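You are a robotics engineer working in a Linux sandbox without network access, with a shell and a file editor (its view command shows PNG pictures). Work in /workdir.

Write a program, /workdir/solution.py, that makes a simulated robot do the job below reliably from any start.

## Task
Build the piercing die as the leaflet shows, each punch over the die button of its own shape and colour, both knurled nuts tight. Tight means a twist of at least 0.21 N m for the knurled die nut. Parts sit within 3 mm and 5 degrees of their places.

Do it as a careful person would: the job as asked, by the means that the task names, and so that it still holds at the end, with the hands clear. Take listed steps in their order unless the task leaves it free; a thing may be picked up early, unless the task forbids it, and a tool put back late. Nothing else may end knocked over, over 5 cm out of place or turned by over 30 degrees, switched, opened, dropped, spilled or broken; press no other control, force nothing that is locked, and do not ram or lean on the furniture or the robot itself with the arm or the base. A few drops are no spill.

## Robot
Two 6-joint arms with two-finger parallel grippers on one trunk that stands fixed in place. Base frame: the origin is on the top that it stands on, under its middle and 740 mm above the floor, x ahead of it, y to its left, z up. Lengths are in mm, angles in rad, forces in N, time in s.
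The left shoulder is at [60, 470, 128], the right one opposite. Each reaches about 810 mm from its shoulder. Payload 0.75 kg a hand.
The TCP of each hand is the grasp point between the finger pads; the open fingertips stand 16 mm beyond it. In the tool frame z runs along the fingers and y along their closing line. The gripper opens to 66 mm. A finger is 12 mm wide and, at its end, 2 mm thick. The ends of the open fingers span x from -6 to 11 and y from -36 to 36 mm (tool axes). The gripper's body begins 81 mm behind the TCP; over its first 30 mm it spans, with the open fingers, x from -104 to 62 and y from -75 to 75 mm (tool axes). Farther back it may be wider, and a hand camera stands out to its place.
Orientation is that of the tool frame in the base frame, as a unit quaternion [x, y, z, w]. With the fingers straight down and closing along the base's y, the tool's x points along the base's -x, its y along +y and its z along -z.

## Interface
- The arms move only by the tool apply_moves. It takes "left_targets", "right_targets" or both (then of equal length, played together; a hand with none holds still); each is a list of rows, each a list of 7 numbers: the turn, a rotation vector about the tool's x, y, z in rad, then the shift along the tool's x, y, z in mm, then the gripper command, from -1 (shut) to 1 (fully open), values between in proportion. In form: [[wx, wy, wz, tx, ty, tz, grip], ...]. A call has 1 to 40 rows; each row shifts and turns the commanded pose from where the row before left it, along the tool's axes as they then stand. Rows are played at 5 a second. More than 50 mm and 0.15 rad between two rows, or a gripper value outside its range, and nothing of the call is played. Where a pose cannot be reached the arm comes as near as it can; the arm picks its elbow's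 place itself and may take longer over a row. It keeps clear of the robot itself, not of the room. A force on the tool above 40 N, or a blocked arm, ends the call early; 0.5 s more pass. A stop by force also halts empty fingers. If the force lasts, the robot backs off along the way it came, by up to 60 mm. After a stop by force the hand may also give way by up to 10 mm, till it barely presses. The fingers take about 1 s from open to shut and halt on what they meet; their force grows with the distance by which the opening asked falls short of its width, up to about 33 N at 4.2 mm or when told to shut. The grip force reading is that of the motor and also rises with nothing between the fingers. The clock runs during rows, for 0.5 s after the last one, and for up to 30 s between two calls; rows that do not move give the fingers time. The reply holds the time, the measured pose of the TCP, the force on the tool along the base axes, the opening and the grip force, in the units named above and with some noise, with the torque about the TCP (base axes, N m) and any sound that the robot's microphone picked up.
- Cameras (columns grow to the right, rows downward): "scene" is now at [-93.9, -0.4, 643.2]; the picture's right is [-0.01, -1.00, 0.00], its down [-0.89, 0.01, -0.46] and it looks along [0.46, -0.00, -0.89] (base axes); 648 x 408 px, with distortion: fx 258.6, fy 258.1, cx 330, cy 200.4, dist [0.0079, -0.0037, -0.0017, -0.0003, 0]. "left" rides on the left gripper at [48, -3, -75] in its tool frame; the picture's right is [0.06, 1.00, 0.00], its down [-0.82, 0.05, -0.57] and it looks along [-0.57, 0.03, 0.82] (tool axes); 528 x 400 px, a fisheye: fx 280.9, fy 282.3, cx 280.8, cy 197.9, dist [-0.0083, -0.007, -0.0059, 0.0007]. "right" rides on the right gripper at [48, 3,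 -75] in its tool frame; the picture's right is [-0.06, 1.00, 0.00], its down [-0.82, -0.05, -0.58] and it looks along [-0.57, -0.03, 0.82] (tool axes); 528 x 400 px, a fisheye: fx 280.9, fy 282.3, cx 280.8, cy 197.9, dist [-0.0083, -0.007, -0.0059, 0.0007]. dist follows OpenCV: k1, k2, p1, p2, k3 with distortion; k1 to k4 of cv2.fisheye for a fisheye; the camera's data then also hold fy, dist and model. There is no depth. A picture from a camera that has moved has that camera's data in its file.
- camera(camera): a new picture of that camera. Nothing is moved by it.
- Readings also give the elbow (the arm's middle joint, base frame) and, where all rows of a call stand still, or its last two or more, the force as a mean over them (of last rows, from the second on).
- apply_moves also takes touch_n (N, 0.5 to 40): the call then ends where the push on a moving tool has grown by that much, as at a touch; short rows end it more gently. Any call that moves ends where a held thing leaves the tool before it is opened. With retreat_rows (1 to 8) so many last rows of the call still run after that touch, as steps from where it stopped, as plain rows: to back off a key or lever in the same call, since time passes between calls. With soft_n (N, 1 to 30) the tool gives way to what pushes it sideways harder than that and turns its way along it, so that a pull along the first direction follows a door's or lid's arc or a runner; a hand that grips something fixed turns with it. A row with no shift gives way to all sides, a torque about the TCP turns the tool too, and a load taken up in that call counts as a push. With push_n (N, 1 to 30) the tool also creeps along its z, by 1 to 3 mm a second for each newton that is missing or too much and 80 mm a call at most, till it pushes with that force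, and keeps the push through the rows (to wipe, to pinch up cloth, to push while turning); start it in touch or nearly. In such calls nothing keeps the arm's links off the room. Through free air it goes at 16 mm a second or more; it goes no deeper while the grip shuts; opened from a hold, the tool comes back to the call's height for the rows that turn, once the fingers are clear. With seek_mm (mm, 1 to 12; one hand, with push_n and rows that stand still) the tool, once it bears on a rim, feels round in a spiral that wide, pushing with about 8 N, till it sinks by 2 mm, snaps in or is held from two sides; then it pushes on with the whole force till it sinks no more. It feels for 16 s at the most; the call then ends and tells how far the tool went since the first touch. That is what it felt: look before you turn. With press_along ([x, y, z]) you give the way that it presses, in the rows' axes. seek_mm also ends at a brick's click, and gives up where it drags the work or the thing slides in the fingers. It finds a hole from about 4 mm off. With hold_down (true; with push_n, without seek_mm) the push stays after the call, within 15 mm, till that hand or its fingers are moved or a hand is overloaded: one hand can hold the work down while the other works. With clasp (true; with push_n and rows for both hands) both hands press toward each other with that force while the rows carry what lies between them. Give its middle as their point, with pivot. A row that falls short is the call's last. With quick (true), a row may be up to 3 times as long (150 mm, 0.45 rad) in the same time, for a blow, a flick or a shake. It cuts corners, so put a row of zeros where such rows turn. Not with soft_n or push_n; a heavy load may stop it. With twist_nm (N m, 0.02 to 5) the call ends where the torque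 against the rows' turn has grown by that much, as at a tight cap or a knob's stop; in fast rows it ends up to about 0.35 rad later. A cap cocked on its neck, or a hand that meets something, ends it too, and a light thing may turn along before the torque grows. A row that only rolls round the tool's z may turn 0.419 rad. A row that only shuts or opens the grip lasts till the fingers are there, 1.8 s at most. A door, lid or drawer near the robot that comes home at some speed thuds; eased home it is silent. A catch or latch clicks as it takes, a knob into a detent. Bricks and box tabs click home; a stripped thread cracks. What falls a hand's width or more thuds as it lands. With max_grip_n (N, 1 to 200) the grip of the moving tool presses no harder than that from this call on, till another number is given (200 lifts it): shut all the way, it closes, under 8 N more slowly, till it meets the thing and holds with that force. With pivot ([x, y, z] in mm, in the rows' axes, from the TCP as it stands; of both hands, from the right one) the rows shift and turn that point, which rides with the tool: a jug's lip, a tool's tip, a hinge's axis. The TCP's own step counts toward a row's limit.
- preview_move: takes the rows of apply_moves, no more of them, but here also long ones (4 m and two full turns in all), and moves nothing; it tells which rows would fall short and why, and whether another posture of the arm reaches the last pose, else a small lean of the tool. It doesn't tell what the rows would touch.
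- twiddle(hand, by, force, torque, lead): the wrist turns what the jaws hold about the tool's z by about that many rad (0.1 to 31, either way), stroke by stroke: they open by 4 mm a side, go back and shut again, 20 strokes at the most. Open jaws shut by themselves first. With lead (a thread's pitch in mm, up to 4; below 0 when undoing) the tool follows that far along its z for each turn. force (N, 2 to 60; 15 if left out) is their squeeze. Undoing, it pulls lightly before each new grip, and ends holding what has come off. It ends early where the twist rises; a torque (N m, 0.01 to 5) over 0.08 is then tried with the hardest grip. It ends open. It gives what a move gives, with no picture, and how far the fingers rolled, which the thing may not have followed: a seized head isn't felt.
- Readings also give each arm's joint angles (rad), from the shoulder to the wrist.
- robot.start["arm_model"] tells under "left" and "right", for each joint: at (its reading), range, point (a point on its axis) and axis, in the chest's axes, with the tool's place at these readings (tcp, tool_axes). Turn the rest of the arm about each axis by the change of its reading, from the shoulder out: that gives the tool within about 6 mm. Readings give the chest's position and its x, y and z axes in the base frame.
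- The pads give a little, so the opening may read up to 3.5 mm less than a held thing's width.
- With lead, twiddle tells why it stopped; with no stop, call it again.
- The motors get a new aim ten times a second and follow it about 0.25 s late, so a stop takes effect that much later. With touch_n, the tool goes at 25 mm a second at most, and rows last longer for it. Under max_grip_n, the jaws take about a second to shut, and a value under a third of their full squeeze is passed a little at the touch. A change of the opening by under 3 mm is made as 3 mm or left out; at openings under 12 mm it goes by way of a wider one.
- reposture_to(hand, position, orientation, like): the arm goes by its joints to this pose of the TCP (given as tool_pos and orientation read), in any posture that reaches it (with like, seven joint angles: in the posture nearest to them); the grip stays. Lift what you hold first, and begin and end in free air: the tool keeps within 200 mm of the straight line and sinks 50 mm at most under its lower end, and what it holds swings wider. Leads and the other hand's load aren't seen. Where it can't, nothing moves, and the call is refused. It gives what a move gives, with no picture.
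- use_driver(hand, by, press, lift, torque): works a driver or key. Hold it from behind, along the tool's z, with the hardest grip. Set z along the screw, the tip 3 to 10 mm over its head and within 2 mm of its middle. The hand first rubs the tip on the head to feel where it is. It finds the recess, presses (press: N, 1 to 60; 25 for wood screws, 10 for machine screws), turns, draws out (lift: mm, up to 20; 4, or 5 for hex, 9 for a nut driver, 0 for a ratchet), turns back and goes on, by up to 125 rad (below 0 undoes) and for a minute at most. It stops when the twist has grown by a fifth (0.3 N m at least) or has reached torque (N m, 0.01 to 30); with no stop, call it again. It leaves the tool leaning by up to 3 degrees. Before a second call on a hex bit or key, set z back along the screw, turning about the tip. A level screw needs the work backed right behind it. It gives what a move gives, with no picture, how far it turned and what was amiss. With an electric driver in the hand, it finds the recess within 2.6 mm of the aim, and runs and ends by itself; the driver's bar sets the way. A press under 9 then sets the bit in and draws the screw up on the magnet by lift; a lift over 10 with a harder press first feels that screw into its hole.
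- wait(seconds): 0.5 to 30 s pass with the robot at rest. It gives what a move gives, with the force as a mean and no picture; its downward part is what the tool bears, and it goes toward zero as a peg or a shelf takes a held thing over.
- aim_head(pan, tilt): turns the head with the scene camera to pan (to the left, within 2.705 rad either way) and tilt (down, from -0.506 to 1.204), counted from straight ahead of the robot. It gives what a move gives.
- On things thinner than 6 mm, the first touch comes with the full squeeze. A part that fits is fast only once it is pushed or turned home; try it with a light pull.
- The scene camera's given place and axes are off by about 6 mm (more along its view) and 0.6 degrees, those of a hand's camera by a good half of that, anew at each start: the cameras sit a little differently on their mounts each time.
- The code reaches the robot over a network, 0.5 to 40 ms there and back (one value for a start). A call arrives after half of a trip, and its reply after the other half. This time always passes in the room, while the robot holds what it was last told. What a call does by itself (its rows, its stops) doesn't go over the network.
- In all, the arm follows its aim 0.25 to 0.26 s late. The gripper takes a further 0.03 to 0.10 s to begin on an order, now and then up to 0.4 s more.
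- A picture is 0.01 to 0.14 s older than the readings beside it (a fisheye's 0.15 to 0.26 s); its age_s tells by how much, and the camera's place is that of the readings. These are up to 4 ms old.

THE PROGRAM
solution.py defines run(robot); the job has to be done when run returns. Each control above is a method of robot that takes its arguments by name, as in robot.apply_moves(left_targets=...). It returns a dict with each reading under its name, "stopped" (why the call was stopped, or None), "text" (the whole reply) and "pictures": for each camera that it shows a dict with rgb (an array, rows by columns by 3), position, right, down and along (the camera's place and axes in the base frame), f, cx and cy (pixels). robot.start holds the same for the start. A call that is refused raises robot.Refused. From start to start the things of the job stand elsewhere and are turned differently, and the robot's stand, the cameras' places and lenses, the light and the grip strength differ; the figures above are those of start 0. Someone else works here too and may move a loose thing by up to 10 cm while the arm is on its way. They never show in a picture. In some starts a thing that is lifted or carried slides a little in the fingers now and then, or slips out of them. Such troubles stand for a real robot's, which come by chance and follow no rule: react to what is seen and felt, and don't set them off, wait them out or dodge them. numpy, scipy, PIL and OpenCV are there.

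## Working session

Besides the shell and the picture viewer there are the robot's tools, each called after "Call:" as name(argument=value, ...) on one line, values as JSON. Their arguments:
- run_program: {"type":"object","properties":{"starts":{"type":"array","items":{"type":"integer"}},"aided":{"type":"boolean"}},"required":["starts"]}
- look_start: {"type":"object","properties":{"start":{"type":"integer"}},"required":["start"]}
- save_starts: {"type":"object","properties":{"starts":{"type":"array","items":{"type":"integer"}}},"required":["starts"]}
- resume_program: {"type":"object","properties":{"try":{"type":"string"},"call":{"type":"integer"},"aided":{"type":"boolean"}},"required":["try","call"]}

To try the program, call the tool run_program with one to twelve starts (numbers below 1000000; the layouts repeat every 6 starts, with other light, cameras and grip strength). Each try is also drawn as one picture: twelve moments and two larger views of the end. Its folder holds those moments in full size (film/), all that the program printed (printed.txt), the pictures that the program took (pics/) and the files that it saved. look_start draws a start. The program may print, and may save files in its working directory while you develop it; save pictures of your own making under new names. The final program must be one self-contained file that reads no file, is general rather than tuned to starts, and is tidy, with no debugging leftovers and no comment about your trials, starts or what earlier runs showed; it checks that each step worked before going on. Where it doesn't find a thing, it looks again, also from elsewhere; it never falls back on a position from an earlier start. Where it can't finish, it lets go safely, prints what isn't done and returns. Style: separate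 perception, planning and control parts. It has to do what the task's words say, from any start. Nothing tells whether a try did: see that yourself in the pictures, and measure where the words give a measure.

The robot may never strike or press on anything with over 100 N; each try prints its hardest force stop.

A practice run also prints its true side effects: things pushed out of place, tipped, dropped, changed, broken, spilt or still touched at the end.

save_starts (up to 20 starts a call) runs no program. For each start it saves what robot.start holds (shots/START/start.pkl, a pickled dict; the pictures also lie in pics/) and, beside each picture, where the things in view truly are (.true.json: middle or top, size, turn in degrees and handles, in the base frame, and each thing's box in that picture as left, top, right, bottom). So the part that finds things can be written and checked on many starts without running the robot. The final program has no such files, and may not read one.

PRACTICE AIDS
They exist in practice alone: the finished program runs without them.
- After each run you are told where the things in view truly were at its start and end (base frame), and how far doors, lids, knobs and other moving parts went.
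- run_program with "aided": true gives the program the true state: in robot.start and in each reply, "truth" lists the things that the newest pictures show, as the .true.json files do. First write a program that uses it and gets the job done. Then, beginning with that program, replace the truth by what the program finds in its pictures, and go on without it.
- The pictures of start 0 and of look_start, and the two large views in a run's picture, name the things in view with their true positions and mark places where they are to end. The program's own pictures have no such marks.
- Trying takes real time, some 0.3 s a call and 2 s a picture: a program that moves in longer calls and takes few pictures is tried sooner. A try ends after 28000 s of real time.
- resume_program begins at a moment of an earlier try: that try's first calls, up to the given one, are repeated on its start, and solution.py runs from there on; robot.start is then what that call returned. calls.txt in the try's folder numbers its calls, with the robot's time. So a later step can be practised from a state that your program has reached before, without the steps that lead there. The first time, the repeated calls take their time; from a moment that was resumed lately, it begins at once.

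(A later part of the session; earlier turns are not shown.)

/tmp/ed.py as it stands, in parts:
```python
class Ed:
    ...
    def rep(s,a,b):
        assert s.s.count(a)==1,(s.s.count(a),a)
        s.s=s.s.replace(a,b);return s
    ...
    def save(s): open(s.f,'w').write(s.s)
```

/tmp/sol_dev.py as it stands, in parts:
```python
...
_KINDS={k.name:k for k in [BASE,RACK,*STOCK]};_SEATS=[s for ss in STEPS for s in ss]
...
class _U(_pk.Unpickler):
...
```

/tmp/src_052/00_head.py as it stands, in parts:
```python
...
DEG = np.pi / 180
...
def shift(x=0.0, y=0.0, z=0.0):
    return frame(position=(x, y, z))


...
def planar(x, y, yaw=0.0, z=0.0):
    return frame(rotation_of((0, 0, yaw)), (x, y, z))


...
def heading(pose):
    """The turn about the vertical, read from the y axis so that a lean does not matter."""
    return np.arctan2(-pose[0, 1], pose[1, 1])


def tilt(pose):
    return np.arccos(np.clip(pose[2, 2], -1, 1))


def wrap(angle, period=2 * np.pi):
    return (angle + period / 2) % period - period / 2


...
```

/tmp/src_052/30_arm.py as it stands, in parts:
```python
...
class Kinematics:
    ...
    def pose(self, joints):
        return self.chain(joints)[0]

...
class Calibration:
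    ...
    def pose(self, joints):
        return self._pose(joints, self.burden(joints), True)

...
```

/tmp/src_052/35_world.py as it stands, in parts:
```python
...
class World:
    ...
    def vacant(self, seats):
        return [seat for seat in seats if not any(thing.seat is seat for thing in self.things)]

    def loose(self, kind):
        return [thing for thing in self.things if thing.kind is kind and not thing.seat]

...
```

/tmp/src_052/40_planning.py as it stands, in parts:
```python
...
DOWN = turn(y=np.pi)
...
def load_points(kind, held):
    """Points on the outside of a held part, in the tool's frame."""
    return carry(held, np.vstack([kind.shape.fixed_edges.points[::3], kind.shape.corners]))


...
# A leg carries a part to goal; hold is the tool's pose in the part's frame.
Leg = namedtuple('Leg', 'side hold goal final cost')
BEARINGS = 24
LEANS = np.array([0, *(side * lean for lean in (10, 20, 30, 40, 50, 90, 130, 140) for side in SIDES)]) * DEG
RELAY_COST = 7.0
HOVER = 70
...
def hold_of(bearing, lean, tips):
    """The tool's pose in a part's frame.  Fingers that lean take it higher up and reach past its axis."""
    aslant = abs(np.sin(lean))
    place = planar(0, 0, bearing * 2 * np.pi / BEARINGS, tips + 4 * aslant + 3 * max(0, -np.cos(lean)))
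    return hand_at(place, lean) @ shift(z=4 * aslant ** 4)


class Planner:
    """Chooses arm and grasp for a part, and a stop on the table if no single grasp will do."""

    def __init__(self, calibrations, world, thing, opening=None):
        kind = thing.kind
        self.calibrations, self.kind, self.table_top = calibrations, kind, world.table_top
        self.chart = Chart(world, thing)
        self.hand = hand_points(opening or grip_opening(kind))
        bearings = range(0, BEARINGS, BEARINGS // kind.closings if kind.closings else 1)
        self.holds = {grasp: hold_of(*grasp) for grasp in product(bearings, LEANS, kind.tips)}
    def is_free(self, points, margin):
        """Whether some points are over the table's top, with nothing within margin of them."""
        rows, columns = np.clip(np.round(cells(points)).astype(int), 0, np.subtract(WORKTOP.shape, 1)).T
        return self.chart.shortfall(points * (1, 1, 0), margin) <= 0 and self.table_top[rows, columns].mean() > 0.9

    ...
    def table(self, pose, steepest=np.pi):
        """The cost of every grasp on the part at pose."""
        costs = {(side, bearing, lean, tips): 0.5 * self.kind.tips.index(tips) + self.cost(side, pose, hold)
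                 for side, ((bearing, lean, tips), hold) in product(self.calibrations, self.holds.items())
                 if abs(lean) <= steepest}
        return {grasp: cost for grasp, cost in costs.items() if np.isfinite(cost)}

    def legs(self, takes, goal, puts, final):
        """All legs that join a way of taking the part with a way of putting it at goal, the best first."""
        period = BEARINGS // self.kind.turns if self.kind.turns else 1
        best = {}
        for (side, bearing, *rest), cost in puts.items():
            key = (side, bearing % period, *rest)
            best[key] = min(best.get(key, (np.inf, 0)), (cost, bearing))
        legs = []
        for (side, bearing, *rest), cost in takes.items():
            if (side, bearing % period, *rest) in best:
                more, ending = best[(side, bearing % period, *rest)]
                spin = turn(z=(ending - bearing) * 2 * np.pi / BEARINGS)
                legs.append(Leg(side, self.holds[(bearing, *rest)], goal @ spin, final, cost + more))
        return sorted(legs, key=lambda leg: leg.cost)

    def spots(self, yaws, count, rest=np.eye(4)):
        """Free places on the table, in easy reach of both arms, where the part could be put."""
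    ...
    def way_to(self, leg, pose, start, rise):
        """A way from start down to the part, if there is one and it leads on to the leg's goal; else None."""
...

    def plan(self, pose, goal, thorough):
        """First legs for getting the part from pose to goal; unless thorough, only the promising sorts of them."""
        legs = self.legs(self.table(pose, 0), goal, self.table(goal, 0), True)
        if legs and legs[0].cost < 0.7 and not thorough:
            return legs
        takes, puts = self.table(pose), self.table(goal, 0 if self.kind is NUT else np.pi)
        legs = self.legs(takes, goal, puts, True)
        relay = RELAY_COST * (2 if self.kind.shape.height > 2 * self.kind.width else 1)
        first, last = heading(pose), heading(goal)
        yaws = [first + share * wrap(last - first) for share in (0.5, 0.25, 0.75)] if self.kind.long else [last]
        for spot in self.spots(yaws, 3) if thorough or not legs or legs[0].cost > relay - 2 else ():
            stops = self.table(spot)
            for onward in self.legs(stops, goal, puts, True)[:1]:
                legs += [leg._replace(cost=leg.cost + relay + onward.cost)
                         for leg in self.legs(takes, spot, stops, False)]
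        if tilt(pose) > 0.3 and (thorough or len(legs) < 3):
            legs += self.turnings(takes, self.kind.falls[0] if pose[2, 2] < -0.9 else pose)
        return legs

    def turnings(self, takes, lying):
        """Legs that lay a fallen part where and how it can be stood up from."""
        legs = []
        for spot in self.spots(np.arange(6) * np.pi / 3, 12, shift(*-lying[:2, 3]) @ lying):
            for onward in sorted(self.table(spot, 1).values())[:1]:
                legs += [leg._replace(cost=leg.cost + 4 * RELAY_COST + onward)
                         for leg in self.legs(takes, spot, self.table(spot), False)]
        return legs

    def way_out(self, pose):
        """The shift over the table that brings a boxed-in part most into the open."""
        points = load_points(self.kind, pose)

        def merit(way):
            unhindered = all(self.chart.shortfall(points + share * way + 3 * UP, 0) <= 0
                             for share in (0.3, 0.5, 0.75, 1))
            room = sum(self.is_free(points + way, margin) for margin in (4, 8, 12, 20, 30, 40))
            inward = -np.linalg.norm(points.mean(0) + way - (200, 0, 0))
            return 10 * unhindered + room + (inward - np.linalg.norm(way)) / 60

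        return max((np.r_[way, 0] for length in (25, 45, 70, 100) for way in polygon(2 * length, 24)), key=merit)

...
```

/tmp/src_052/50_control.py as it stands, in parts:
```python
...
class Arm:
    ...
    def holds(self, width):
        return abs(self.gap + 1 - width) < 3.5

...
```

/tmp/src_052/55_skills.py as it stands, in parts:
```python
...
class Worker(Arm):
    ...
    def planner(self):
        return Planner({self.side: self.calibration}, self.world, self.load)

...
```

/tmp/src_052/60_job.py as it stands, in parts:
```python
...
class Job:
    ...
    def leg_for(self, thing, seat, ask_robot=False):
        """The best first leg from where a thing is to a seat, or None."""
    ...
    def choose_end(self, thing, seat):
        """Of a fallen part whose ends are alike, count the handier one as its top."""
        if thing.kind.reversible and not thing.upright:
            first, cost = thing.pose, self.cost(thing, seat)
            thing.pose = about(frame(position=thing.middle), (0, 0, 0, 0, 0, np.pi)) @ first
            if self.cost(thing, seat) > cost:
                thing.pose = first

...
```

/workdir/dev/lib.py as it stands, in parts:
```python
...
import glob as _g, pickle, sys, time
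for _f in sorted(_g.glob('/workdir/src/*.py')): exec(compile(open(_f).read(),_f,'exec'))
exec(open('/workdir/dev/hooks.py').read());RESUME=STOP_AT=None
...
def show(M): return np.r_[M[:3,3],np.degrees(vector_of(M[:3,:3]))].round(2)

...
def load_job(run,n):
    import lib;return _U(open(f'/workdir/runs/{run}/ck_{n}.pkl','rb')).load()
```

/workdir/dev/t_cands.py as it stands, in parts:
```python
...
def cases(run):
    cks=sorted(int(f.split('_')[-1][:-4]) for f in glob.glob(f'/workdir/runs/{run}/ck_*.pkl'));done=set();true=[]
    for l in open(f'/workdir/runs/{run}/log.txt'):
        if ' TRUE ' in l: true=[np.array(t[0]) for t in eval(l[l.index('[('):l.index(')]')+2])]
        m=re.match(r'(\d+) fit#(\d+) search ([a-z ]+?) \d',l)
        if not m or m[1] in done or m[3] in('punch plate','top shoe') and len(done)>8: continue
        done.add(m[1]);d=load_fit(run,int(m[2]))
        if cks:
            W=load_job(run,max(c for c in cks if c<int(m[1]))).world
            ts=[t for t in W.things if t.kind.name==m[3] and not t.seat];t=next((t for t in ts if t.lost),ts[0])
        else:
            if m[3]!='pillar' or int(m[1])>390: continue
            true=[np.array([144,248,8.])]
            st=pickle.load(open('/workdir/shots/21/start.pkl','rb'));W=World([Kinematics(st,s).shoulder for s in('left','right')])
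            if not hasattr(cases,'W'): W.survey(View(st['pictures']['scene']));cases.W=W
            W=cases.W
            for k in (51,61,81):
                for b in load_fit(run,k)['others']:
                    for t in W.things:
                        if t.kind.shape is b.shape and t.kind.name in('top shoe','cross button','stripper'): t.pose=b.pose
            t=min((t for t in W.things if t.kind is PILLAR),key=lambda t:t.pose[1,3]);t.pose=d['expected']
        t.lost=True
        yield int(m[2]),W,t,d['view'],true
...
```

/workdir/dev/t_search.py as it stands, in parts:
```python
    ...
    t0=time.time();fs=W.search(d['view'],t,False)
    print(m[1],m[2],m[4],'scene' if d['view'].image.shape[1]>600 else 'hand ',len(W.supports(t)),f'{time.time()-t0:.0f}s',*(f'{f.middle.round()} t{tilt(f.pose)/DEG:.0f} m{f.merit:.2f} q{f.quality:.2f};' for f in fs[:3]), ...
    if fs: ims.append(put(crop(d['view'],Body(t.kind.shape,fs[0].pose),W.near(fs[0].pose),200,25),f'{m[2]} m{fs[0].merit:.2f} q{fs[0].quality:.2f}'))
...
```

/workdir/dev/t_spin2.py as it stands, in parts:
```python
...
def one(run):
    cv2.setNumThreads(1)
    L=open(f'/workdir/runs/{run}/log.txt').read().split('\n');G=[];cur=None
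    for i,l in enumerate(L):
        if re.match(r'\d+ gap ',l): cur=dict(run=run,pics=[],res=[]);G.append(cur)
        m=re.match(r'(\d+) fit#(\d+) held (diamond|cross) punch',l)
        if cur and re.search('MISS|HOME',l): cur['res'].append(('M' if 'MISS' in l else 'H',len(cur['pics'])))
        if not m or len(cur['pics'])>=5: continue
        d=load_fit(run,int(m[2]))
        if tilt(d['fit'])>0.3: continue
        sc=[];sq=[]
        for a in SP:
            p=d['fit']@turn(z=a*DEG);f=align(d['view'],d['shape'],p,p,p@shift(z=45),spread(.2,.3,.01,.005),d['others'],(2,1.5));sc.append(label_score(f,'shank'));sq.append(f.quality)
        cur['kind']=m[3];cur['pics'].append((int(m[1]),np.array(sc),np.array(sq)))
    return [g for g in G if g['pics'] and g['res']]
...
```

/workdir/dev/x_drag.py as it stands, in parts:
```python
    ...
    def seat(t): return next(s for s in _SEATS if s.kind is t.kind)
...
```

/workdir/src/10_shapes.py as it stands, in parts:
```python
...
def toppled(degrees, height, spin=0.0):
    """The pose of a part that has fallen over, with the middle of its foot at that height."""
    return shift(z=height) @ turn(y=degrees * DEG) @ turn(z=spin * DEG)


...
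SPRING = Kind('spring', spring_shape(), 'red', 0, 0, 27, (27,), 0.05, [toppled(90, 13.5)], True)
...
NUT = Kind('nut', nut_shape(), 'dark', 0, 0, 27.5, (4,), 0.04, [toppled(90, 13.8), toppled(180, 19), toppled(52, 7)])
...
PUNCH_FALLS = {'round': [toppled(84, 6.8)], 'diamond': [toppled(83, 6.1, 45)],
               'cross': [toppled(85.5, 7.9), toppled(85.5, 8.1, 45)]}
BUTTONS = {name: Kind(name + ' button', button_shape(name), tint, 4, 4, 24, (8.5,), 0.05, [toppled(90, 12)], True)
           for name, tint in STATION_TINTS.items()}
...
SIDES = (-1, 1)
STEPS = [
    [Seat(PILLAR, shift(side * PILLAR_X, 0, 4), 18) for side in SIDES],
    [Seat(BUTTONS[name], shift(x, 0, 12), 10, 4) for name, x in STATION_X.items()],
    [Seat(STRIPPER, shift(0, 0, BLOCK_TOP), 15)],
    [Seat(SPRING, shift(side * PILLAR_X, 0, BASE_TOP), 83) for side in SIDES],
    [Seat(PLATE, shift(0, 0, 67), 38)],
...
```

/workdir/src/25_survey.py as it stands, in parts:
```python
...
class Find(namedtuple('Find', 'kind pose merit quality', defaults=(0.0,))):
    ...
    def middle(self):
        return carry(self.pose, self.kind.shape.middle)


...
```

```bash
cd /workdir && cp /tmp/solution_052.py solution.py; for s in 61 62 63 64; do echo == $s; grep -E "TRUE|HAVE|SETBACK| leg |believed|lay|Trace|Error|gap|  load" runs/053_start$s/log.txt | cut -c1-150 | grep -v "load stayed" | head -70; done
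```

```text
== 61
61 HAVE [339. 202.  10.] 0 -148
64 leg nut left final 0.0 [341.5 200.   20.    0.   -0.  -45. ]
80 gap 26.5
83 TRUE held [([262.0, 244.0, 10.0], -105.0, 0), ([332.0, 199.0, 25.0], -90.0, 0)]
87 TRUE OVER SEAT [([262.0, 244.0, 10.0], -105.0, 0), ([140.0, -8.0, 140.0], -120.0, 1)]
87 believed tilt 0.2 setbacks 0
90 TRUE LAID [([262.0, 244.0, 10.0], -105.0, 0), ([292.0, 373.0, 251.0], -45.0, 0)]
92 SETBACK the nut has slipped out of the fingers
97 HAVE [298. 374.  10.] 0 -169
98 leg nut left final 0.0 [301.  373.1  20.    0.   -0.  -15. ]
114 gap 27.0
117 TRUE held [([262.0, 244.0, 10.0], -105.0, 0), ([291.0, 373.0, 23.0], -48.0, 0)]
121 TRUE OVER SEAT [([262.0, 244.0, 10.0], -105.0, 0), ([142.0, -7.0, 144.0], -108.0, 0)]
121 believed tilt 0.3 setbacks 1
124 TRUE LAID [([262.0, 244.0, 10.0], -105.0, 0), ([291.0, 374.0, 250.0], -33.0, 1)]
126 SETBACK the nut has slipped out of the fingers
131 HAVE [297. 375.   9.] 0 -32
132 leg nut left final 0.0 [299.7 373.7  20.    0.    0.  -30. ]
148 gap 26.7
151 TRUE held [([262.0, 244.0, 10.0], -105.0, 0), ([292.0, 375.0, 23.0], -37.0, 0)]
155 TRUE OVER SEAT [([262.0, 244.0, 10.0], -105.0, 0), ([141.0, -7.0, 142.0], -82.0, 1)]
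155 believed tilt 0.7 setbacks 1
158 TRUE LAID [([262.0, 244.0, 10.0], -105.0, 0), ([293.0, 376.0, 250.0], -7.0, 0)]
160 SETBACK the nut has slipped out of the fingers
165 HAVE [299. 377.  10.] 0 -54
166 leg nut left final 0.0 [301.9 377.2  20.    0.    0.    0. ]
179 gap 26.5
182 TRUE held [([262.0, 244.0, 10.0], -105.0, 0), ([294.0, 377.0, 25.0], -13.0, 0)]
186 TRUE OVER SEAT [([262.0, 244.0, 10.0], -105.0, 0), ([141.0, -6.0, 143.0], -89.0, 0)]
186 believed tilt 0.2 setbacks 1
== 62
61 HAVE [  46. -308.    9.] 0 133
69 leg nut right [ 255.     0.     0.     0.     0.  -120.4] 12.1 [  46.  -301.6   19.9   -7.9    7.9   89.8]
85 gap 27.0
88 TRUE held [([-20.0, -106.0, 10.0], 52.0, 0), ([49.0, -307.0, 24.0], 84.0, 0)]
104 TRUE relayed [([-20.0, -106.0, 10.0], 52.0, 0), ([254.0, 1.0, 10.0], -37.0, 0)]
104 HAVE [255.   0.   9.] 0 0
107 leg nut left final 0.1 [255.9  -3.3  20.   -0.   -0.  -75.4]
123 gap 26.8
126 TRUE held [([-20.0, -106.0, 10.0], 52.0, 0), ([253.0, 1.0, 21.0], -36.0, 0)]
130 TRUE OVER SEAT [([-20.0, -106.0, 10.0], 52.0, 0), ([159.0, 59.0, 142.0], -36.0, 0)]
130 believed tilt 0.5 setbacks 0
133 TRUE LAID [([-20.0, -106.0, 10.0], 52.0, 0), ([295.0, 379.0, 249.0], 39.0, 1)]
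135 SETBACK the nut has slipped out of the fingers
141 HAVE [369.  99.  10.] 180 95
142 leg nut left [ 240.     0.    13.8 -119.3   15.7 -119.3] 51.1 [360.   96.7  22.    6.5 -49.7  14. ]
158 gap 27.0
161 TRUE held [([-20.0, -106.0, 10.0], 52.0, 0), ([367.0, 104.0, 21.0], -45.0, 180)]
178 TRUE relayed [([-20.0, -106.0, 10.0], 52.0, 0), ([250.0, 9.0, 14.0], 91.0, 90)]
178 HAVE [250.   0.  14.] 90 0
182 leg nut right [255.    0.   13.8  86.6 -66.4 100.8] 33.8 [244.6   0.   25.8   0.   -0.  180. ]
191 leg nut left [270.    0.   13.8 -11.4 -89.5  12.1] 33.8 [252.1   7.6  25.8   0.   -0.    0.4]
207 gap 26.2
210 TRUE held [([-20.0, -106.0, 10.0], 52.0, 0), ([250.0, 8.0, 28.0], 91.0, 90)]
229 TRUE relayed [([-20.0, -106.0, 10.0], 52.0, 0), ([261.0, -2.0, 14.0], -89.0, 90)]
229 HAVE [261.  -0.  14.] 90 -180
233 leg nut right [255.    0.   13.8  87.  -66.2 101.1] 33.8 [265.4  -0.   25.8   0.   -0.    0.4]
248 gap 27.0
251 TRUE held [([-20.0, -106.0, 10.0], 52.0, 0), ([262.0, -1.0, 30.0], -89.0, 90)]
267 TRUE relayed [([-20.0, -106.0, 10.0], 52.0, 0), ([257.0, -8.0, 14.0], 31.0, 90)]
267 HAVE [260.  -8.  14.] 90 -60
268 leg nut right [255.    0.    0.    0.    0.  -45.4] 21.8 [264.7 -16.4  22.8  20.8  36.3 -57. ]
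283 gap 26.5
286 TRUE held [([-20.0, -106.0, 10.0], 52.0, 0), ([257.0, -6.0, 30.0], 32.0, 90)]
304 TRUE relayed [([-20.0, -106.0, 10.0], 52.0, 0), ([255.0, 1.0, 10.0], 161.0, 0)]
304 HAVE [255.   0.   9.] 0 0
307 leg nut left final 0.1 [255.9  -3.3  20.   -0.   -0.  -75.4]
323 gap 27.0
326 TRUE held [([-20.0, -106.0, 10.0], 52.0, 0), ([253.0, 1.0, 24.0], 161.0, 0)]
330 TRUE OVER SEAT [([-20.0, -106.0, 10.0], 52.0, 0), ([157.0, 56.0, 144.0], 161.0, 1)]
330 believed tilt 0.6 setbacks 2
333 TRUE LAID [([-20.0, -106.0, 10.0], 52.0, 0), ([294.0, 379.0, 251.0], -124.0, 1)]
335 SETBACK the nut has slipped out of the fingers
341 HAVE [297. 377.   9.] 0 68
342 leg nut left final 0.5 [298.9 380.4  20.   -0.    0.   60. ]
358 gap 26.8
361 TRUE held [([-20.0, -106.0, 10.0], 52.0, 0), ([290.0, 381.0, 23.0], -128.0, 0)]
365 TRUE OVER SEAT [([-20.0, -106.0, 10.0], 52.0, 0), ([159.0, 58.0, 143.0], 93.0, 0)]
365 believed tilt 0.5 setbacks 1
368 TRUE LAID [([-20.0, -106.0, 10.0], 52.0, 0), ([296.0, 380.0, 251.0], 168.0, 1)]
370 SETBACK the nut has slipped out of the fingers
375 HAVE [298. 378.   9.] 0 27
376 leg nut left final 0.4 [301.7 377.1  20.   -0.    0.  -15. ]
392 gap 27.0
395 TRUE held [([-20.0, -106.0, 10.0], 52.0, 0), ([294.0, 380.0, 24.0], 159.0, 0)]
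399 TRUE OVER SEAT [([-20.0, -106.0, 10.0], 52.0, 0), ([162.0, 58.0, 142.0], 99.0, 1)]
399 believed tilt 0.7 setbacks 1
== 63
61 HAVE [  41. -102.   10.] 0 -27
62 leg nut right final 0.8 [  40.2 -105.6   20.    -0.     0.  -105. ]
79 gap 27.2
82 TRUE held [([46.0, -101.0, 24.0], 77.0, 0), ([62.0, -266.0, 10.0], 110.0, 0)]
87 TRUE OVER SEAT [([158.0, -56.0, 148.0], -103.0, 1), ([62.0, -266.0, 10.0], 110.0, 0)]
87 believed tilt 0.7 setbacks 0
90 TRUE LAID [([303.0, -374.0, 251.0], -178.0, 1), ([62.0, -266.0, 10.0], 110.0, 0)]
92 SETBACK the nut has slipped out of the fingers
228 SETBACK the nut is nowhere to be seen
369 HAVE [ -78. -192.   14.] 90 -26
372 leg nut right [240.    0.   13.8  20.7  88.3 -20.7] 35.0 [ -76.2 -193.3   25.8   -0.    -0.   -26.4]
376 SETBACK the nut is not where it was
526 SETBACK the nut is nowhere to be seen
677 SETBACK the nut is nowhere to be seen
== 64
61 HAVE [ -5. -72.  10.] 0 -16
62 leg nut right [285.   45.    0.    0.    0.   15.1] 22.1 [ -8.1 -78.4  20.5  20.9 -36.2  57.5]
78 gap 26.4
81 TRUE held [([-4.0, -93.0, 20.0], 104.0, 1), ([-26.0, -172.0, 10.0], 68.0, 0)]
97 TRUE relayed [([286.0, 28.0, 10.0], 120.0, 0), ([-26.0, -172.0, 10.0], 68.0, 0)]
97 HAVE [285.  45.   9.] 0 0
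100 leg nut left final 0.1 [ 282.1   43.3   20.    -0.    -0.  -149.9]
116 gap 27.0
119 TRUE held [([286.0, 27.0, 23.0], 120.0, 0), ([-26.0, -172.0, 10.0], 68.0, 0)]
123 TRUE OVER SEAT [([157.0, 107.0, 144.0], -165.0, 1), ([-26.0, -172.0, 10.0], 68.0, 0)]
123 believed tilt 0.3 setbacks 0
126 TRUE LAID [([299.0, 358.0, 249.0], -91.0, 2), ([-26.0, -172.0, 10.0], 68.0, 0)]
128 SETBACK the nut has slipped out of the fingers
134 HAVE [297. 378.   9.] 0 -108
135 leg nut left final 0.4 [298.9 375.2  20.    0.    0.  -45. ]
150 gap 26.4
153 TRUE held [([297.0, 361.0, 23.0], -90.0, 1), ([-26.0, -172.0, 10.0], 68.0, 0)]
157 TRUE OVER SEAT [([160.0, 108.0, 142.0], -120.0, 1), ([-26.0, -172.0, 10.0], 68.0, 0)]
157 believed tilt 0.6 setbacks 1
160 TRUE LAID [([299.0, 362.0, 248.0], -46.0, 0), ([-26.0, -172.0, 10.0], 68.0, 0)]
162 SETBACK the nut has slipped out of the fingers
232 HAVE [298. 329.  14.] 90 -163
233 leg nut left [ 270.     0.    13.8  118.4   17.2 -118.4] 33.9 [ 296.3  328.1   25.8   -0.     0.  -163.4]
249 gap 26.5
252 TRUE held [([300.0, 310.0, 28.0], -74.0, 90), ([-26.0, -172.0, 10.0], 68.0, 0)]
268 TRUE relayed [([262.0, -21.0, 14.0], -74.0, 90), ([-26.0, -172.0, 10.0], 68.0, 0)]
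268 HAVE [261.  -3.  14.] 90 -163
272 leg nut right [ 270.     0.    13.8  118.4   17.2 -118.4] 33.6 [ 259.1   -3.2   25.8   -0.     0.  -163.4]
289 gap 26.4
292 TRUE held [([262.0, -20.0, 27.0], -73.0, 90), ([-26.0, -172.0, 10.0], 68.0, 0)]
310 TRUE relayed [([263.0, -21.0, 14.0], -74.0, 90), ([-26.0, -172.0, 10.0], 68.0, 0)]
310 HAVE [261.  -3.  14.] 90 -163
311 leg nut right [ 270.     0.    13.8  118.4   17.2 -118.4] 33.6 [ 259.1   -3.2   25.8   -0.     0.  -163.4]
326 gap 26.4
329 TRUE held [([263.0, -21.0, 27.0], -73.0, 90), ([-26.0, -172.0, 10.0], 68.0, 0)]
345 TRUE relayed [([262.0, -21.0, 14.0], -74.0, 90), ([-26.0, -172.0, 10.0], 68.0, 0)]
345 HAVE [261.  -3.  14.] 90 -163
349 leg nut left [ 270.     0.    13.8  118.4   17.2 -118.4] 33.6 [ 259.1   -3.2   25.8   -0.     0.  -163.4]
366 gap 26.2
369 TRUE held [([263.0, -24.0, 29.0], -74.0, 90), ([-26.0, -172.0, 10.0], 68.0, 0)]
372   load WIDE [0.48, 0.49, 0.5, 0.63] [ 1.7  0.  -2.1 -0.  -2.4  0. ]
387 TRUE relayed [([264.0, -21.0, 14.0], -74.0, 90), ([-26.0, -172.0, 10.0], 68.0, 0)]
387 HAVE [261.  -3.  14.] 90 -163
391 leg nut right [ 270.     0.    13.8  118.4   17.2 -118.4] 33.6 [ 259.1   -3.2   25.8   -0.     0.  -163.4]
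408 gap 26.5
411 TRUE held [([264.0, -22.0, 28.0], -73.0, 90), ([-26.0, -172.0, 10.0], 68.0, 0)]
427 TRUE relayed [([261.0, -19.0, 14.0], -74.0, 90), ([-26.0, -172.0, 10.0], 68.0, 0)]
427 HAVE [261.  -3.  14.] 90 -163
431 leg nut left [ 270.     0.    13.8  118.4   17.2 -118.4] 33.6 [ 259.1   -3.2   25.8   -0.     0.  -163.4]
448 gap 26.4
451 TRUE held [([261.0, -20.0, 27.0], -74.0, 90), ([-26.0, -172.0, 10.0], 68.0, 0)]
467 TRUE relayed [([263.0, -19.0, 14.0], -74.0, 90), ([-26.0, -172.0, 10.0], 68.0, 0)]
467 HAVE [261.  -3.  14.] 90 -163
471 leg nut right [225.  -60.   13.8  34.   85.3 -34. ] 38.1 [265.6  -1.3  25.8   0.    0.   16.6]
487 gap 26.4
490 TRUE held [([262.0, -18.0, 29.0], -74.0, 90), ([-26.0, -172.0, 10.0], 68.0, 0)]
506 TRUE relayed [([235.0, -82.0, 14.0], 46.0, 90), ([-26.0, -172.0, 10.0], 68.0, 0)]
506 HAVE [232. -67.  14.] 90 -43
507 leg nut right [255.    0.    0.    0.    0.  120.1] 22.3 [238.8 -73.1  22.8  15.2  38.  -41.6]
523 gap 26.9
526 TRUE held [([236.0, -82.0, 28.0], 47.0, 90), ([-26.0, -172.0, 10.0], 68.0, 0)]
543 TRUE relayed [([255.0, -16.0, 10.0], -79.0, 0), ([-26.0, -172.0, 10.0], 68.0, 0)]
543 HAVE [255.   0.   9.] 0 0
546 leg nut left final 0.1 [ 254.1   -3.3   20.    -0.    -0.  -104.9]
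562 gap 27.0
565 TRUE held [([256.0, -16.0, 22.0], -79.0, 0), ([-26.0, -172.0, 10.0], 68.0, 0)]
569 TRUE OVER SEAT [([158.0, 107.0, 142.0], -49.0, 0), ([-26.0, -172.0, 10.0], 68.0, 0)]
569 believed tilt 0.3 setbacks 3
572 TRUE LAID [([294.0, 360.0, 249.0], 26.0, 1), ([-26.0, -172.0, 10.0], 68.0, 0)]
574 SETBACK the nut has slipped out of the fingers
```

```bash
cd /workdir && cat > dev/t_lean3.py <<'E'
exec(open('/workdir/dev/lib.py').read())
job=_U(open('/workdir/runs/053_start64/ck_160.pkl','rb')).load()
W=job.world;t=W.loose(NUT)[0];seat=STEPS[-1][0]
for a in job.arms.values(): a.load=None
t.lost=False;t.pose=planar(270,0,-163.4*DEG)@NUT.falls[0]
p=job.planner(t)
takes=p.table(t.pose)
print({(k[0],k[1],round(k[2]/DEG)):round(v,1) for k,v in takes.items()})
for spot in p.spots([0],6):
    st=p.table(spot);best={}
    for k,v in st.items(): best[k[0],round(k[2]/DEG)]=min(best.get((k[0],round(k[2]/DEG)),99),round(v,1))
    print(spot[:2,3],{k:v for k,v in best.items() if abs(k[1])>=40})
for leg in sorted(p.plan(t.pose,shift(z=9)@W.die@seat.place,False),key=lambda l:l.cost)[:8]:
    print(leg.side,show(leg.goal),round(leg.cost,1),bool(p.way_to(leg,t.pose,job.arms[leg.side].pose,25)))
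print('leaning')
for x,y in((336,200),(260,-20)):
  for az in range(0,360,45):
    t.pose=planar(x,y,az*DEG)@NUT.falls[2];t0=time.time();t.shunned=[]
    leg=job.leg_for(t,seat)
    print(x,y,az,leg and (leg.side,leg.final,round(tilt(leg.goal)/DEG),round(leg.cost,1),'lean',round(tilt(leg.hold@DOWN)/DEG),'slant',round(tilt(t.pose@leg.hold@DOWN)/DEG)),round(time.time()-t0,1))
E
python3 dev/t_lean3.py 2>&1 | sed 's/np.float64//g'; sed -n '/^268 HAVE/,/^289/p' runs/053_start64/log.txt | cut -c1-330
```

```text
{('left', 0, -90): (0.2), ('left', 12, 50): (5.2), ('left', 12, 90): (4.6), ('right', 0, -90): (0.2), ('right', 12, 50): (6.1), ('right', 12, 90): (4.5)}
[255.   0.] {('left', -40): (5.0), ('left', 40): (10.3), ('right', -40): (5.9), ('right', -50): (9.7), ('right', 40): (9.4)}
[285. -45.] {('left', -40): (4.3), ('left', -50): (9.1), ('left', 40): (9.9), ('right', -40): (5.1), ('right', -50): (8.7), ('right', 40): (8.9)}
[285.  45.] {('left', -40): (5.1), ('left', 40): (9.7), ('right', -40): (5.0), ('right', 40): (10.6)}
[165. -90.] {('left', -40): (6.0), ('left', -50): (39.2), ('left', 40): (12.6), ('right', -40): (4.9), ('right', 40): (7.8), ('right', -50): (7.7)}
[240. -75.] {('left', -40): (4.1), ('left', 40): (10.3), ('right', -40): (4.7), ('right', 40): (7.7), ('right', -50): (7.5)}
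[255.  90.] {('left', -40): (5.2), ('left', 40): (8.9), ('right', -40): (4.6), ('right', 40): (9.0)}
right [ 270.      0.     13.8   118.37   17.27 -118.37] 33.6 True
left [ 270.      0.     13.8   118.37   17.27 -118.37] 33.6 True
right [225.   -60.    13.8   33.94  85.28 -33.94] 33.8 True
left [285.    45.    13.8   79.03  62.42 -79.03] 34.0 True
left [ 270.      0.     13.8  -101.89   40.55  101.89] 34.5 True
right [ 270.      0.     13.8  -101.89   40.55  101.89] 34.5 True
left [255.     0.    13.8  -59.31  75.1   59.31] 34.9 True
right [255.     0.    13.8  -59.31  75.1   59.31] 35.0 True
leaning
336 200 0 ('left', False, 52, (38.3), 'lean', 90, 'slant', 38) 3.5
336 200 45 None 7.4
336 200 90 None 7.3
336 200 135 ('left', False, 0, (31.1), 'lean', 30, 'slant', 22) 2.4
336 200 180 ('left', False, 0, (11.1), 'lean', 30, 'slant', 22) 2.3
336 200 225 ('left', True, 0, (8.5), 'lean', 0, 'slant', 52) 2.3
336 200 270 None 7.0
336 200 315 None 7.2
260 -20 0 ('right', False, 0, (20.3), 'lean', 40, 'slant', 12) 2.4
260 -20 45 ('right', False, 0, (16.8), 'lean', 50, 'slant', 2) 2.4
260 -20 90 ('left', False, 0, (10.9), 'lean', 30, 'slant', 22) 2.4
260 -20 135 ('left', False, 0, (10.8), 'lean', 30, 'slant', 22) 2.4
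260 -20 180 ('left', False, 0, (10.9), 'lean', 30, 'slant', 22) 2.3
260 -20 225 ('right', False, 0, (10.9), 'lean', 30, 'slant', 22) 2.4
260 -20 270 ('right', False, 0, (11.0), 'lean', 30, 'slant', 22) 2.5
260 -20 315 ('right', False, 0, (11.5), 'lean', 30, 'slant', 22) 2.4
268 HAVE [261.  -3.  14.] 90 -163
272 leg nut right [ 270.     0.    13.8  118.4   17.2 -118.4] 33.6 [ 259.1   -3.2   25.8   -0.     0.  -163.4]
277 fit#69 nut 0.69 161 [ 0.3 -0.6 -0.  -0.   0.  -0.2]
279 fit#70 nut 0.63 162 [-0.  -0.2  0.1 -0.   0.  -0.3]
283 fit#71 nut 0.61 165 [-0.3  0.   0.2 -0.  -0.   0.2]
287 grasp [ 0.79  1.51 -0.16] [ 0.5  0.  -0.2] lead [ 2  0 -7 14 -4  2] F [-4 -6  4]
289 gap 26.4
```

```bash
cd /workdir && cat > dev/t_chain.py <<'E'
exec(open('/workdir/dev/lib.py').read().replace('/workdir/src',__import__('sys').argv[1]))
import re
rng=np.random.default_rng(3)
LEAN=toppled(52,7)
for run in ['039_start%d'%k for k in range(36,42)]:
    cks=[(int(m[1]),m[2]) for m in re.finditer(r'(\d+) CHECKPOINT fitting the (.*) robot',open(f'/workdir/runs/{run}/log.txt').read())]
    out=[];t0=time.time()
    for name,rests in (('nut',[LEAN,LEAN,NUT.falls[0],NUT.falls[1]]),('cross punch',PUNCH_FALLS['cross'][:1]),('cross button',BUTTONS['cross'].falls),('spring',SPRING.falls)):
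        n=[n for n,k in cks if k==name][-1]
        for rest in rests:
            job=_U(open(f'/workdir/runs/{run}/ck_{n}.pkl','rb')).load();W=job.world;kind=_KINDS[name]
            t=W.loose(kind)[0];seat=next(s for ss in STEPS for s in W.vacant(ss) if s.kind is kind);t.lost=False;t.shunned=[]
            p=job.planner(t)
            while True:
                t.pose=planar(rng.uniform(-20,360),rng.uniform(-330,330),rng.uniform(0,6.3))@rest
                if p.is_free(load_points(kind,t.pose),14): break
            s=f'{name[-6:]}{round(tilt(rest)/DEG)}:'
            for _ in range(6):
                job.choose_end(t,seat);leg=job.leg_for(t,seat)
                if not leg: s+=f'NONE{t.middle[:2].round()}';break
                t.shunned.append(leg);s+='F' if leg.final else 's' if tilt(leg.goal)<.1 else 'l'
                if leg.final: break
                t.pose=planar(*rng.normal(0,2,2),0)@leg.goal
            out.append(s)
    print(run,*out,f'{time.time()-t0:.0f}s',flush=True)
E
cd dev && python3 - <<'E'
from ed import Ed
Ed('40_planning.py').rep("""        for spot in self.spots(yaws, 3) if thorough or not legs or legs[0].cost > relay - 2 else ():
            stops = self.table(spot)
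            for onward in self.legs(stops, goal, puts, True)[:1]:
                legs += [leg._replace(cost=leg.cost + relay + onward.cost)
                         for leg in self.legs(takes, spot, stops, False)]
        if tilt(pose) > 0.3 and (thorough or len(legs) < 3):
            legs += self.turnings(takes, self.kind.falls[0] if pose[2, 2] < -0.9 else pose)
        return legs

    def turnings(self, takes, lying):
        \"\"\"Legs that lay a fallen part where and how it can be stood up from.\"\"\"
        legs = []
        for spot in self.spots(np.arange(6) * np.pi / 3, 12, shift(*-lying[:2, 3]) @ lying):
            for onward in sorted(self.table(spot, 1).values())[:1]:
                legs += [leg._replace(cost=leg.cost + 4 * RELAY_COST + onward)
                         for leg in self.legs(takes, spot, self.table(spot), False)]
        return legs
""","""        fallen, stands = tilt(pose) > 0.3, [(goal, puts)]
        for spot in self.spots(yaws, 7 if fallen else 3) if thorough or not legs or legs[0].cost > relay - 2 else ():
            stops = self.table(spot)
            for onward in self.legs(stops, goal, puts, True)[:1]:
                stands.append((spot, stops))
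                legs += [leg._replace(cost=leg.cost + relay + onward.cost)
                         for leg in self.legs(takes, spot, stops, False)]
        if fallen and (thorough or len(legs) < 3):
            legs += self.turnings(takes, self.kind.falls[0] if pose[2, 2] < -0.9 else pose, stands)
        return legs

    def turnings(self, takes, lying, stands):
        \"\"\"Legs that lay a fallen part so that it can next be put on one of the stands: poses with their grasps.\"\"\"
        legs = []
        for spot in self.spots(np.arange(6) * np.pi / 3, 12, shift(*-lying[:2, 3]) @ lying):
            stops = self.table(spot)
            for onward in sorted(leg.cost for stand in stands for leg in self.legs(stops, *stand, False))[:1]:
                legs += [leg._replace(cost=leg.cost + 4 * RELAY_COST + onward)
                         for leg in self.legs(takes, spot, stops, False)]
        return legs
""").save()
E
cd /workdir; (OMP_NUM_THREADS=1 python3 dev/t_chain.py /tmp/src_052 > /tmp/c0.txt 2>&1 & OMP_NUM_THREADS=1 python3 dev/t_chain.py /workdir/src > /tmp/c1.txt 2>&1; wait); cat /tmp/c0.txt; echo; cat /tmp/c1.txt
```

```text
039_start36 nut52:sF nut52:F nut90:sF nut180:NONE[ -8. 137.]  punch86:F button90:sF spring90:F 34s
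039_start37 nut52:sF nut52:F nut90:lsF nut180:NONE[  1. -86.]  punch86:lF button90:sF spring90:F 40s
039_start38 nut52:sF nut52:sF nut90:sF nut180:NONE[ 46. 177.]  punch86:lsF button90:sF spring90:lF 46s
039_start39 nut52:sF nut52:NONE[122. 148.] nut90:sF nut180:NONE[-15. 205.]  punch86:NONE[64. 63.] button90:lsF spring90:F 41s
039_start40 nut52:sF nut52:sF nut90:sF nut180:NONE[  67. -207.]  punch86:llF button90:llllsF spring90:lF 52s
039_start41 nut52:NONE[ 196. -196.] nut52:sF nut90:llllll nut180:NONE[ 81. 221.]  punch86:sF button90:sF spring90:lF 57s

039_start36 nut52:sF nut52:F nut90:sF nut180:NONE[ -8. 137.]  punch86:F button90:sF spring90:F 61s
039_start37 nut52:sF nut52:F nut90:lsF nut180:NONE[  1. -86.]  punch86:lF button90:sF spring90:F 74s
039_start38 nut52:sF nut52:sF nut90:sF nut180:NONE[ 46. 177.]  punch86:lsF button90:sF spring90:lF 77s
039_start39 nut52:sF nut52:NONE[122. 148.] nut90:sF nut180:NONE[-15. 205.]  punch86:NONE[64. 63.] button90:lsF spring90:F 62s
039_start40 nut52:sF nut52:sF nut90:sF nut180:NONE[  67. -207.]  punch86:lsF button90:llsF spring90:F 58s
039_start41 nut52:sF nut52:sF nut90:lsF nut180:NONE[83. 58.]  punch86:F button90:NONE[ 87. 228.] spring90:F 50s
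```

```bash
cd /workdir && python3 - <<'E'
p='/workdir/src/40_planning.py';s=open(p).read()
def rep(a,b):
    global s
    assert s.count(a)==1,a
    s=s.replace(a,b)
rep("""Leg = namedtuple('Leg', 'side hold goal final cost')
""","""Leg = namedtuple('Leg', 'side hold goal final cost')
# A stop is a pose of the part, with the cost of each grasp there and that of the way on to its seat.
Stop = namedtuple('Stop', 'pose grasps onward', defaults=(0,))
""")
rep("for side in SIDES)]) * DEG","for side in SIDES), 180]) * DEG")
rep("tips + 4 * aslant + 3 * max(0, -np.cos(lean)))","tips + 4 * aslant + 10 * max(0, -np.cos(lean)) ** 4)")
rep("and a stop on the table if no single","and stops on the table if no single")
rep('''    def legs(self, takes, goal, puts, final):
        """All legs that join a way of taking the part with a way of putting it at goal, the best first."""''','''    def legs(self, takes, stop):
        """All legs that join a way of taking the part with a way of putting it at a stop, the best first."""''')
rep("cost in puts.items():","cost in stop.grasps.items():")
rep("""                legs.append(Leg(side, self.holds[(bearing, *rest)], goal @ spin, final, cost + more))""",
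"""                legs.append(Leg(side, self.holds[(bearing, *rest)], stop.pose @ spin, not stop.onward,
                                cost + more + stop.onward))""")
a=s.index("    def plan(self");b=s.index("    def way_out(")
s=s[:a]+'''    def stops(self, spots, further, toll):
        """Stops at those of the spots from which one leg leads to any of the further stops."""
        stops = []
        for spot in spots:
            grasps = self.table(spot)
            for cost in sorted(leg.cost for stop in further for leg in self.legs(grasps, stop))[:1]:
                stops.append(Stop(spot, grasps, toll + cost))
        return stops

    def plan(self, pose, goal, thorough):
        """First legs for getting the part from pose to goal; unless thorough, only the promising sorts of them.

        A fallen part may have to be laid elsewhere before it can be stood up, one on its head several times.
        """
        legs = self.legs(self.table(pose, 0), Stop(goal, self.table(goal, 0)))
        if legs and legs[0].cost < 0.7 and not thorough:
            return legs
        takes, stops = self.table(pose), [Stop(goal, self.table(goal, 0 if self.kind is NUT else np.pi))]
        legs, fallen = self.legs(takes, stops[0]), tilt(pose) > 0.3
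        relay = RELAY_COST * (2 if self.kind.shape.height > 2 * self.kind.width else 1)
        first, last = heading(pose), heading(goal)
        yaws = [first + share * wrap(last - first) for share in (0.5, 0.25, 0.75)] if self.kind.long else [last]
        if thorough or not legs or legs[0].cost > relay - 2:
            stops += self.stops(self.spots(yaws, 7 if fallen else 3), stops, relay)
        rests = [self.kind.falls[0], self.kind.falls[0], pose] if pose[2, 2] < -0.9 else [pose] if fallen else []
        for rest in rests:
            if thorough or sum(len(self.legs(takes, stop)) for stop in stops) < 3:
                yaws = [0] if rest[2, 2] < -0.9 else np.arange(6) * np.pi / 3
                stops += self.stops(self.spots(yaws, 12, shift(*-rest[:2, 3]) @ rest), stops, 3 * RELAY_COST)
        return [leg for stop in stops for leg in self.legs(takes, stop)]

'''+s[b:]
open(p,'w').write(s)
E
grep -n "\.legs(\|turnings\|LEANS" src/*.py
cat > dev/t_same.py <<'E'
exec(open('/workdir/dev/lib.py').read().replace('/workdir/src',__import__('sys').argv[1]))
import re
for run in ['039_start%d'%k for k in range(36,42)]:
    for m in re.finditer(r'(\d+) CHECKPOINT fitting the (.*) robot',open(f'/workdir/runs/{run}/log.txt').read()):
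        job=_U(open(f'/workdir/runs/{run}/ck_{m[1]}.pkl','rb')).load();W=job.world;kind=_KINDS[m[2]]
        t=W.loose(kind)[0];seat=next(s for ss in STEPS for s in W.vacant(ss) if s.kind is kind)
        if t.lost: continue
        leg=job.leg_for(t,seat);print(run,m[1],m[2],leg and (leg.side,leg.final,show(leg.goal),show(leg.hold),round(leg.cost,3)))
E
(OMP_NUM_THREADS=1 python3 dev/t_same.py /tmp/src_052 > /tmp/s0.txt 2>&1 & OMP_NUM_THREADS=1 python3 dev/t_same.py /workdir/src > /tmp/s1.txt 2>&1; wait); wc -l /tmp/s0.txt; grep -c False /tmp/s0.txt; diff /tmp/s0.txt /tmp/s1.txt && echo identical
```

```text
src/40_planning.py:156:LEANS = np.array([0, *(side * lean for lean in (10, 20, 30, 40, 50, 90, 130, 140) for side in SIDES), 180]) * DEG
src/40_planning.py:185:        self.holds = {grasp: hold_of(*grasp) for grasp in product(bearings, LEANS, kind.tips)}
src/40_planning.py:304:            for cost in sorted(leg.cost for stop in further for leg in self.legs(grasps, stop))[:1]:
src/40_planning.py:313:        legs = self.legs(self.table(pose, 0), Stop(goal, self.table(goal, 0)))
src/40_planning.py:317:        legs, fallen = self.legs(takes, stops[0]), tilt(pose) > 0.3
src/40_planning.py:325:            if thorough or sum(len(self.legs(takes, stop)) for stop in stops) < 3:
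src/40_planning.py:328:        return [leg for stop in stops for leg in self.legs(takes, stop)]
src/40_planning.py:348:        holds = [invert(pose) @ hand_at(place @ turn(z=half), lean) for half, lean in product((0, np.pi), LEANS[:7])]
92 /tmp/s0.txt
3
identical
```

```bash
cd /workdir && sed -i 's/^for run in .*/for run in ["039_start%s"%k for k in sys.argv[2:]]:/; s/^            p=job.planner(t)/            p=job.planner(t);rng=np.random.default_rng(len(out)+10*int(run[-2:]))/' dev/t_chain.py && (OMP_NUM_THREADS=1 python3 dev/t_chain.py /workdir/src 36 37 38 > /tmp/c0.txt 2>&1 & OMP_NUM_THREADS=1 python3 dev/t_chain.py /workdir/src 39 40 41 > /tmp/c1.txt 2>&1; wait); cat /tmp/c0.txt /tmp/c1.txt
```

```text
039_start36 nut52:sF nut52:sF nut90:NONE[36. 71.] nut180:llsF  punch86:sF button90:lsF spring90:lF 109s
039_start37 nut52:F nut52:sF nut90:sF nut180:llsF  punch86:F button90:sF spring90:F 65s
039_start38 nut52:lsF nut52:sF nut90:lsF nut180:NONE[ -5. 203.]  punch86:sF button90:lsF spring90:NONE[  72. -108.] 87s
039_start39 nut52:sF nut52:sF nut90:NONE[ 84. -57.] nut180:NONE[ 125. -143.]  punch86:F button90:lsF spring90:F 63s
039_start40 nut52:NONE[63. 73.] nut52:sF nut90:lsF nut180:lllsF  punch86:F button90:NONE[ 72. 116.] spring90:F 66s
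039_start41 nut52:sF nut52:sF nut90:sF nut180:NONE[  34. -194.]  punch86:lsF button90:sF spring90:F 57s
```

```bash
cd /workdir && cat > dev/t_lean4.py <<'E'
exec(open('/workdir/dev/lib.py').read())
import re
for run,xy in (('039_start38',(-5,203)),('039_start41',(34,-194)),('039_start39',(125,-143))):
    n=[int(m[1]) for m in re.finditer(r'(\d+) CHECKPOINT fitting the nut robot',open(f'/workdir/runs/{run}/log.txt').read())][-1]
    job=_U(open(f'/workdir/runs/{run}/ck_{n}.pkl','rb')).load();W=job.world
    t=W.loose(NUT)[0];t.lost=False;t.pose=shift(*xy)@NUT.falls[1];p=job.planner(t)
    def leans(pose): return sorted({(k[0][0],round(k[2]/DEG)) for k in p.table(pose)})
    print(run,show(W.die),leans(t.pose))
    for s in p.spots([0],12,NUT.falls[1])[:4]: print('  head',s[:2,3],*(f'{a}{b}' for a,b in leans(s)))
    for s in p.spots(np.arange(6)*np.pi/3,12,NUT.falls[0]): print('  lying',s[:2,3],round(np.degrees(np.arctan2(s[1,2],s[0,2]))),*(f'{a}{b}' for a,b in leans(s)))
    for s in p.spots([0],7): print('  stand',s[:2,3],*(f'{a}{b}' for a,b in leans(s) if abs(b)>=50))
E
python3 dev/t_lean4.py
```

```text
039_start38 [151.17   3.29   0.     0.    -0.   -90.41] [('l', -140), ('l', 130), ('l', 140), ('l', 180), ('r', -140), ('r', 130), ('r', 140)]
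  head [255.   0.] l-140 l130 l140 l180 r-140 r130 r140 r180
  head [300.  30.] l-140 l140 l180 r-140 r140 r180
  head [300. -30.] l-140 l140 l180 r-140 r140 r180
  head [255.  60.] l-140 l130 l140 l180 r-140 r130 r140 r180
  lying [240.   0.] 0 l-90 l50 r-90 r50
  lying [240.   0.] 60 l-50 l40 l50
  lying [240.   0.] -60 r-50 r40 r50
  lying [255.   0.] 120 r-140 r-130 r130
  lying [255.   0.] 180 l-130 l90 r-130 r90
  lying [255.   0.] -120 l-140 l-130 l130
  lying [300.   0.] 0 l-130 l90 r-130 r90
  lying [300.   0.] 60 l-90 l90 r-90
  lying [300.   0.] -60 l-90 r-90 r90
  lying [315.   0.] 120 l90 r-90 r90
  lying [315.   0.] 180 l-90 l50 r-90 r50
  lying [315.   0.] -120 l-90 l90 r90
  stand [255.   0.] l-50 r-50
  stand [300.  30.]
  stand [300. -30.]
  stand [255.  60.] l-50 r-50
  stand [255. -60.] l-50 r-50
  stand [300.  90.] l-50 r-50
  stand [300. -90.] r-50
039_start41 [163.88 -55.73   0.     0.    -0.   -89.66] [('l', -140), ('l', 130), ('l', 140), ('r', -140), ('r', 130), ('r', 140), ('r', 180)]
  head [270.   0.] l-140 l140 l180 r-140 r130 r140 r180
  head [315. -30.] l-140 l140 l180 r-140 r140 r180
  head [300.  45.] l-140 l140 l180 r-140 r140 r180
  head [270. -60.] l-140 l130 l140 l180 r-140 r130 r140 r180
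  lying [255.   0.] 0 l-90 r-90
  lying [255.   0.] 60 l-50 l40 l50
  lying [255.   0.] -60 r-50 r40 r50
  lying [270.   0.] 120 l90 r-140 r-130 r90 r130
  lying [270.   0.] 180 l90 r90
  lying [270.   0.] -120 l-140 l-130 l90 l130 r90
  lying [300.  30.] 0 l90 r90
  lying [300.  30.] 60 l-130 l-90 l90 r-130 r-90
  lying [300.  30.] -60 l-90 r-90 r90
  lying [300. -30.] 0 l-90 l90 r-90 r90
  lying [300. -30.] 60 l-90 l90 r-90
  lying [300. -30.] -60 l-130 l-90 r-130 r-90 r90
  stand [270.   0.] r-50
  stand [315. -30.]
  stand [300.  45.]
  stand [270. -60.] l-50 r-50
  stand [135. 105.] l-50
  stand [240.  45.] r-50
  stand [ 90. 135.] l-50
039_start39 [164.24   8.86   0.     0.    -0.   -89.16] [('l', -140), ('l', 130), ('l', 140), ('r', -140), ('r', 130), ('r', 140), ('r', 180)]
  head [270.   0.] l-140 l130 l140 l180 r-140 r130 r140 r180
  head [315. -30.] l-140 l140 l180 r-140 r140 r180
  head [315.  30.] l-140 l140 l180 r-140 r140 r180
  head [270. -60.] l-140 l130 l140 l180 r-140 r130 r140 r180
  lying [255.   0.] 0 l-90 l50 r-90 r50
  lying [255.   0.] 60 l-50 l40 l50
  lying [255.   0.] -60 r-50 r40 r50
  lying [270.   0.] 120 r-140 r-130 r130
  lying [270.   0.] 180 l-130 l90 r-130 r90
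  lying [270.   0.] -120 l-140 l-130 l130
  lying [315.   0.] 0 l-130 l90 r-130 r90
  lying [315.   0.] 60 l-90 l90 r-90
  lying [315.   0.] -60 l-90 r-90 r90
  lying [330.   0.] 120 l90 r-90 r90
  lying [330.   0.] 180 l-90 l50 r-90 r50
  lying [330.   0.] -120 l-90 l90 r90
  stand [270.   0.] l-50 r-50
  stand [315. -30.]
  stand [315.  30.]
  stand [270. -60.] l-50 r-50
  stand [270.  60.] l-50 r-50
  stand [  90. -135.] r-50
  stand [315. -90.] l-50 r-50
```

```bash
cd /workdir && python3 - <<'E'
p='/workdir/src/40_planning.py';s=open(p).read()
def rep(a,b):
    global s
    assert s.count(a)==1,a
    s=s.replace(a,b)
a=s.index("    def stops(self");b=s.index("    def plan(self")
s=s[:a]+'''    def stops(self, spots, further, toll, depth=1):
        """Stops at those of the spots from which at most so many legs lead to one of the further stops."""
        tables, stops = [self.table(spot) for spot in spots], []
        for _ in range(depth):
            ways = [[leg.cost for stop in further + stops for leg in self.legs(grasps, stop)] for grasps in tables]
            stops = [Stop(spot, grasps, toll + min(costs)) for spot, grasps, costs in zip(spots, tables, ways) if costs]
        return stops

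'''+s[b:]
rep("""        rests = [self.kind.falls[0], self.kind.falls[0], pose] if pose[2, 2] < -0.9 else [pose] if fallen else []
        for rest in rests:
""","""        for rest in [self.kind.falls[0], pose] if pose[2, 2] < -0.9 else [pose] if fallen else []:
""")
rep("""                yaws = [0] if rest[2, 2] < -0.9 else np.arange(6) * np.pi / 3
                stops += self.stops(self.spots(yaws, 12, shift(*-rest[:2, 3]) @ rest), stops, 3 * RELAY_COST)
""","""                yaws = [0] if rest[2, 2] < -0.9 else np.arange(6) * np.pi / 3
                spots = self.spots(yaws, 5 * len(yaws), shift(*-rest[:2, 3]) @ rest)
                stops += self.stops(spots, stops, 3 * RELAY_COST, depth=4)
""")
open(p,'w').write(s)
E
(OMP_NUM_THREADS=1 python3 dev/t_chain.py /workdir/src 36 37 38 > /tmp/c0.txt 2>&1 & OMP_NUM_THREADS=1 python3 dev/t_chain.py /workdir/src 39 40 41 > /tmp/c1.txt 2>&1; wait); cat /tmp/c0.txt /tmp/c1.txt; python3 dev/t_same.py /workdir/src > /tmp/s1.txt 2>&1; diff /tmp/s0.txt /tmp/s1.txt && echo identical
```

```text
039_start36 nut52:sF nut52:sF nut90:NONE[36. 71.] nut180:lsF  punch86:sF button90:lsF spring90:lF 111s
039_start37 nut52:F nut52:sF nut90:sF nut180:llsF  punch86:F button90:sF spring90:F 65s
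039_start38 nut52:lsF nut52:sF nut90:lsF nut180:llsF  punch86:sF button90:lsF spring90:NONE[  72. -108.] 93s
039_start39 nut52:sF nut52:sF nut90:NONE[ 84. -57.] nut180:llsF  punch86:F button90:lsF spring90:F 65s
039_start40 nut52:NONE[63. 73.] nut52:sF nut90:lsF nut180:lllsF  punch86:F button90:NONE[ 72. 116.] spring90:F 72s
039_start41 nut52:sF nut52:sF nut90:sF nut180:llllsF  punch86:lF button90:sF spring90:F 64s
identical
```

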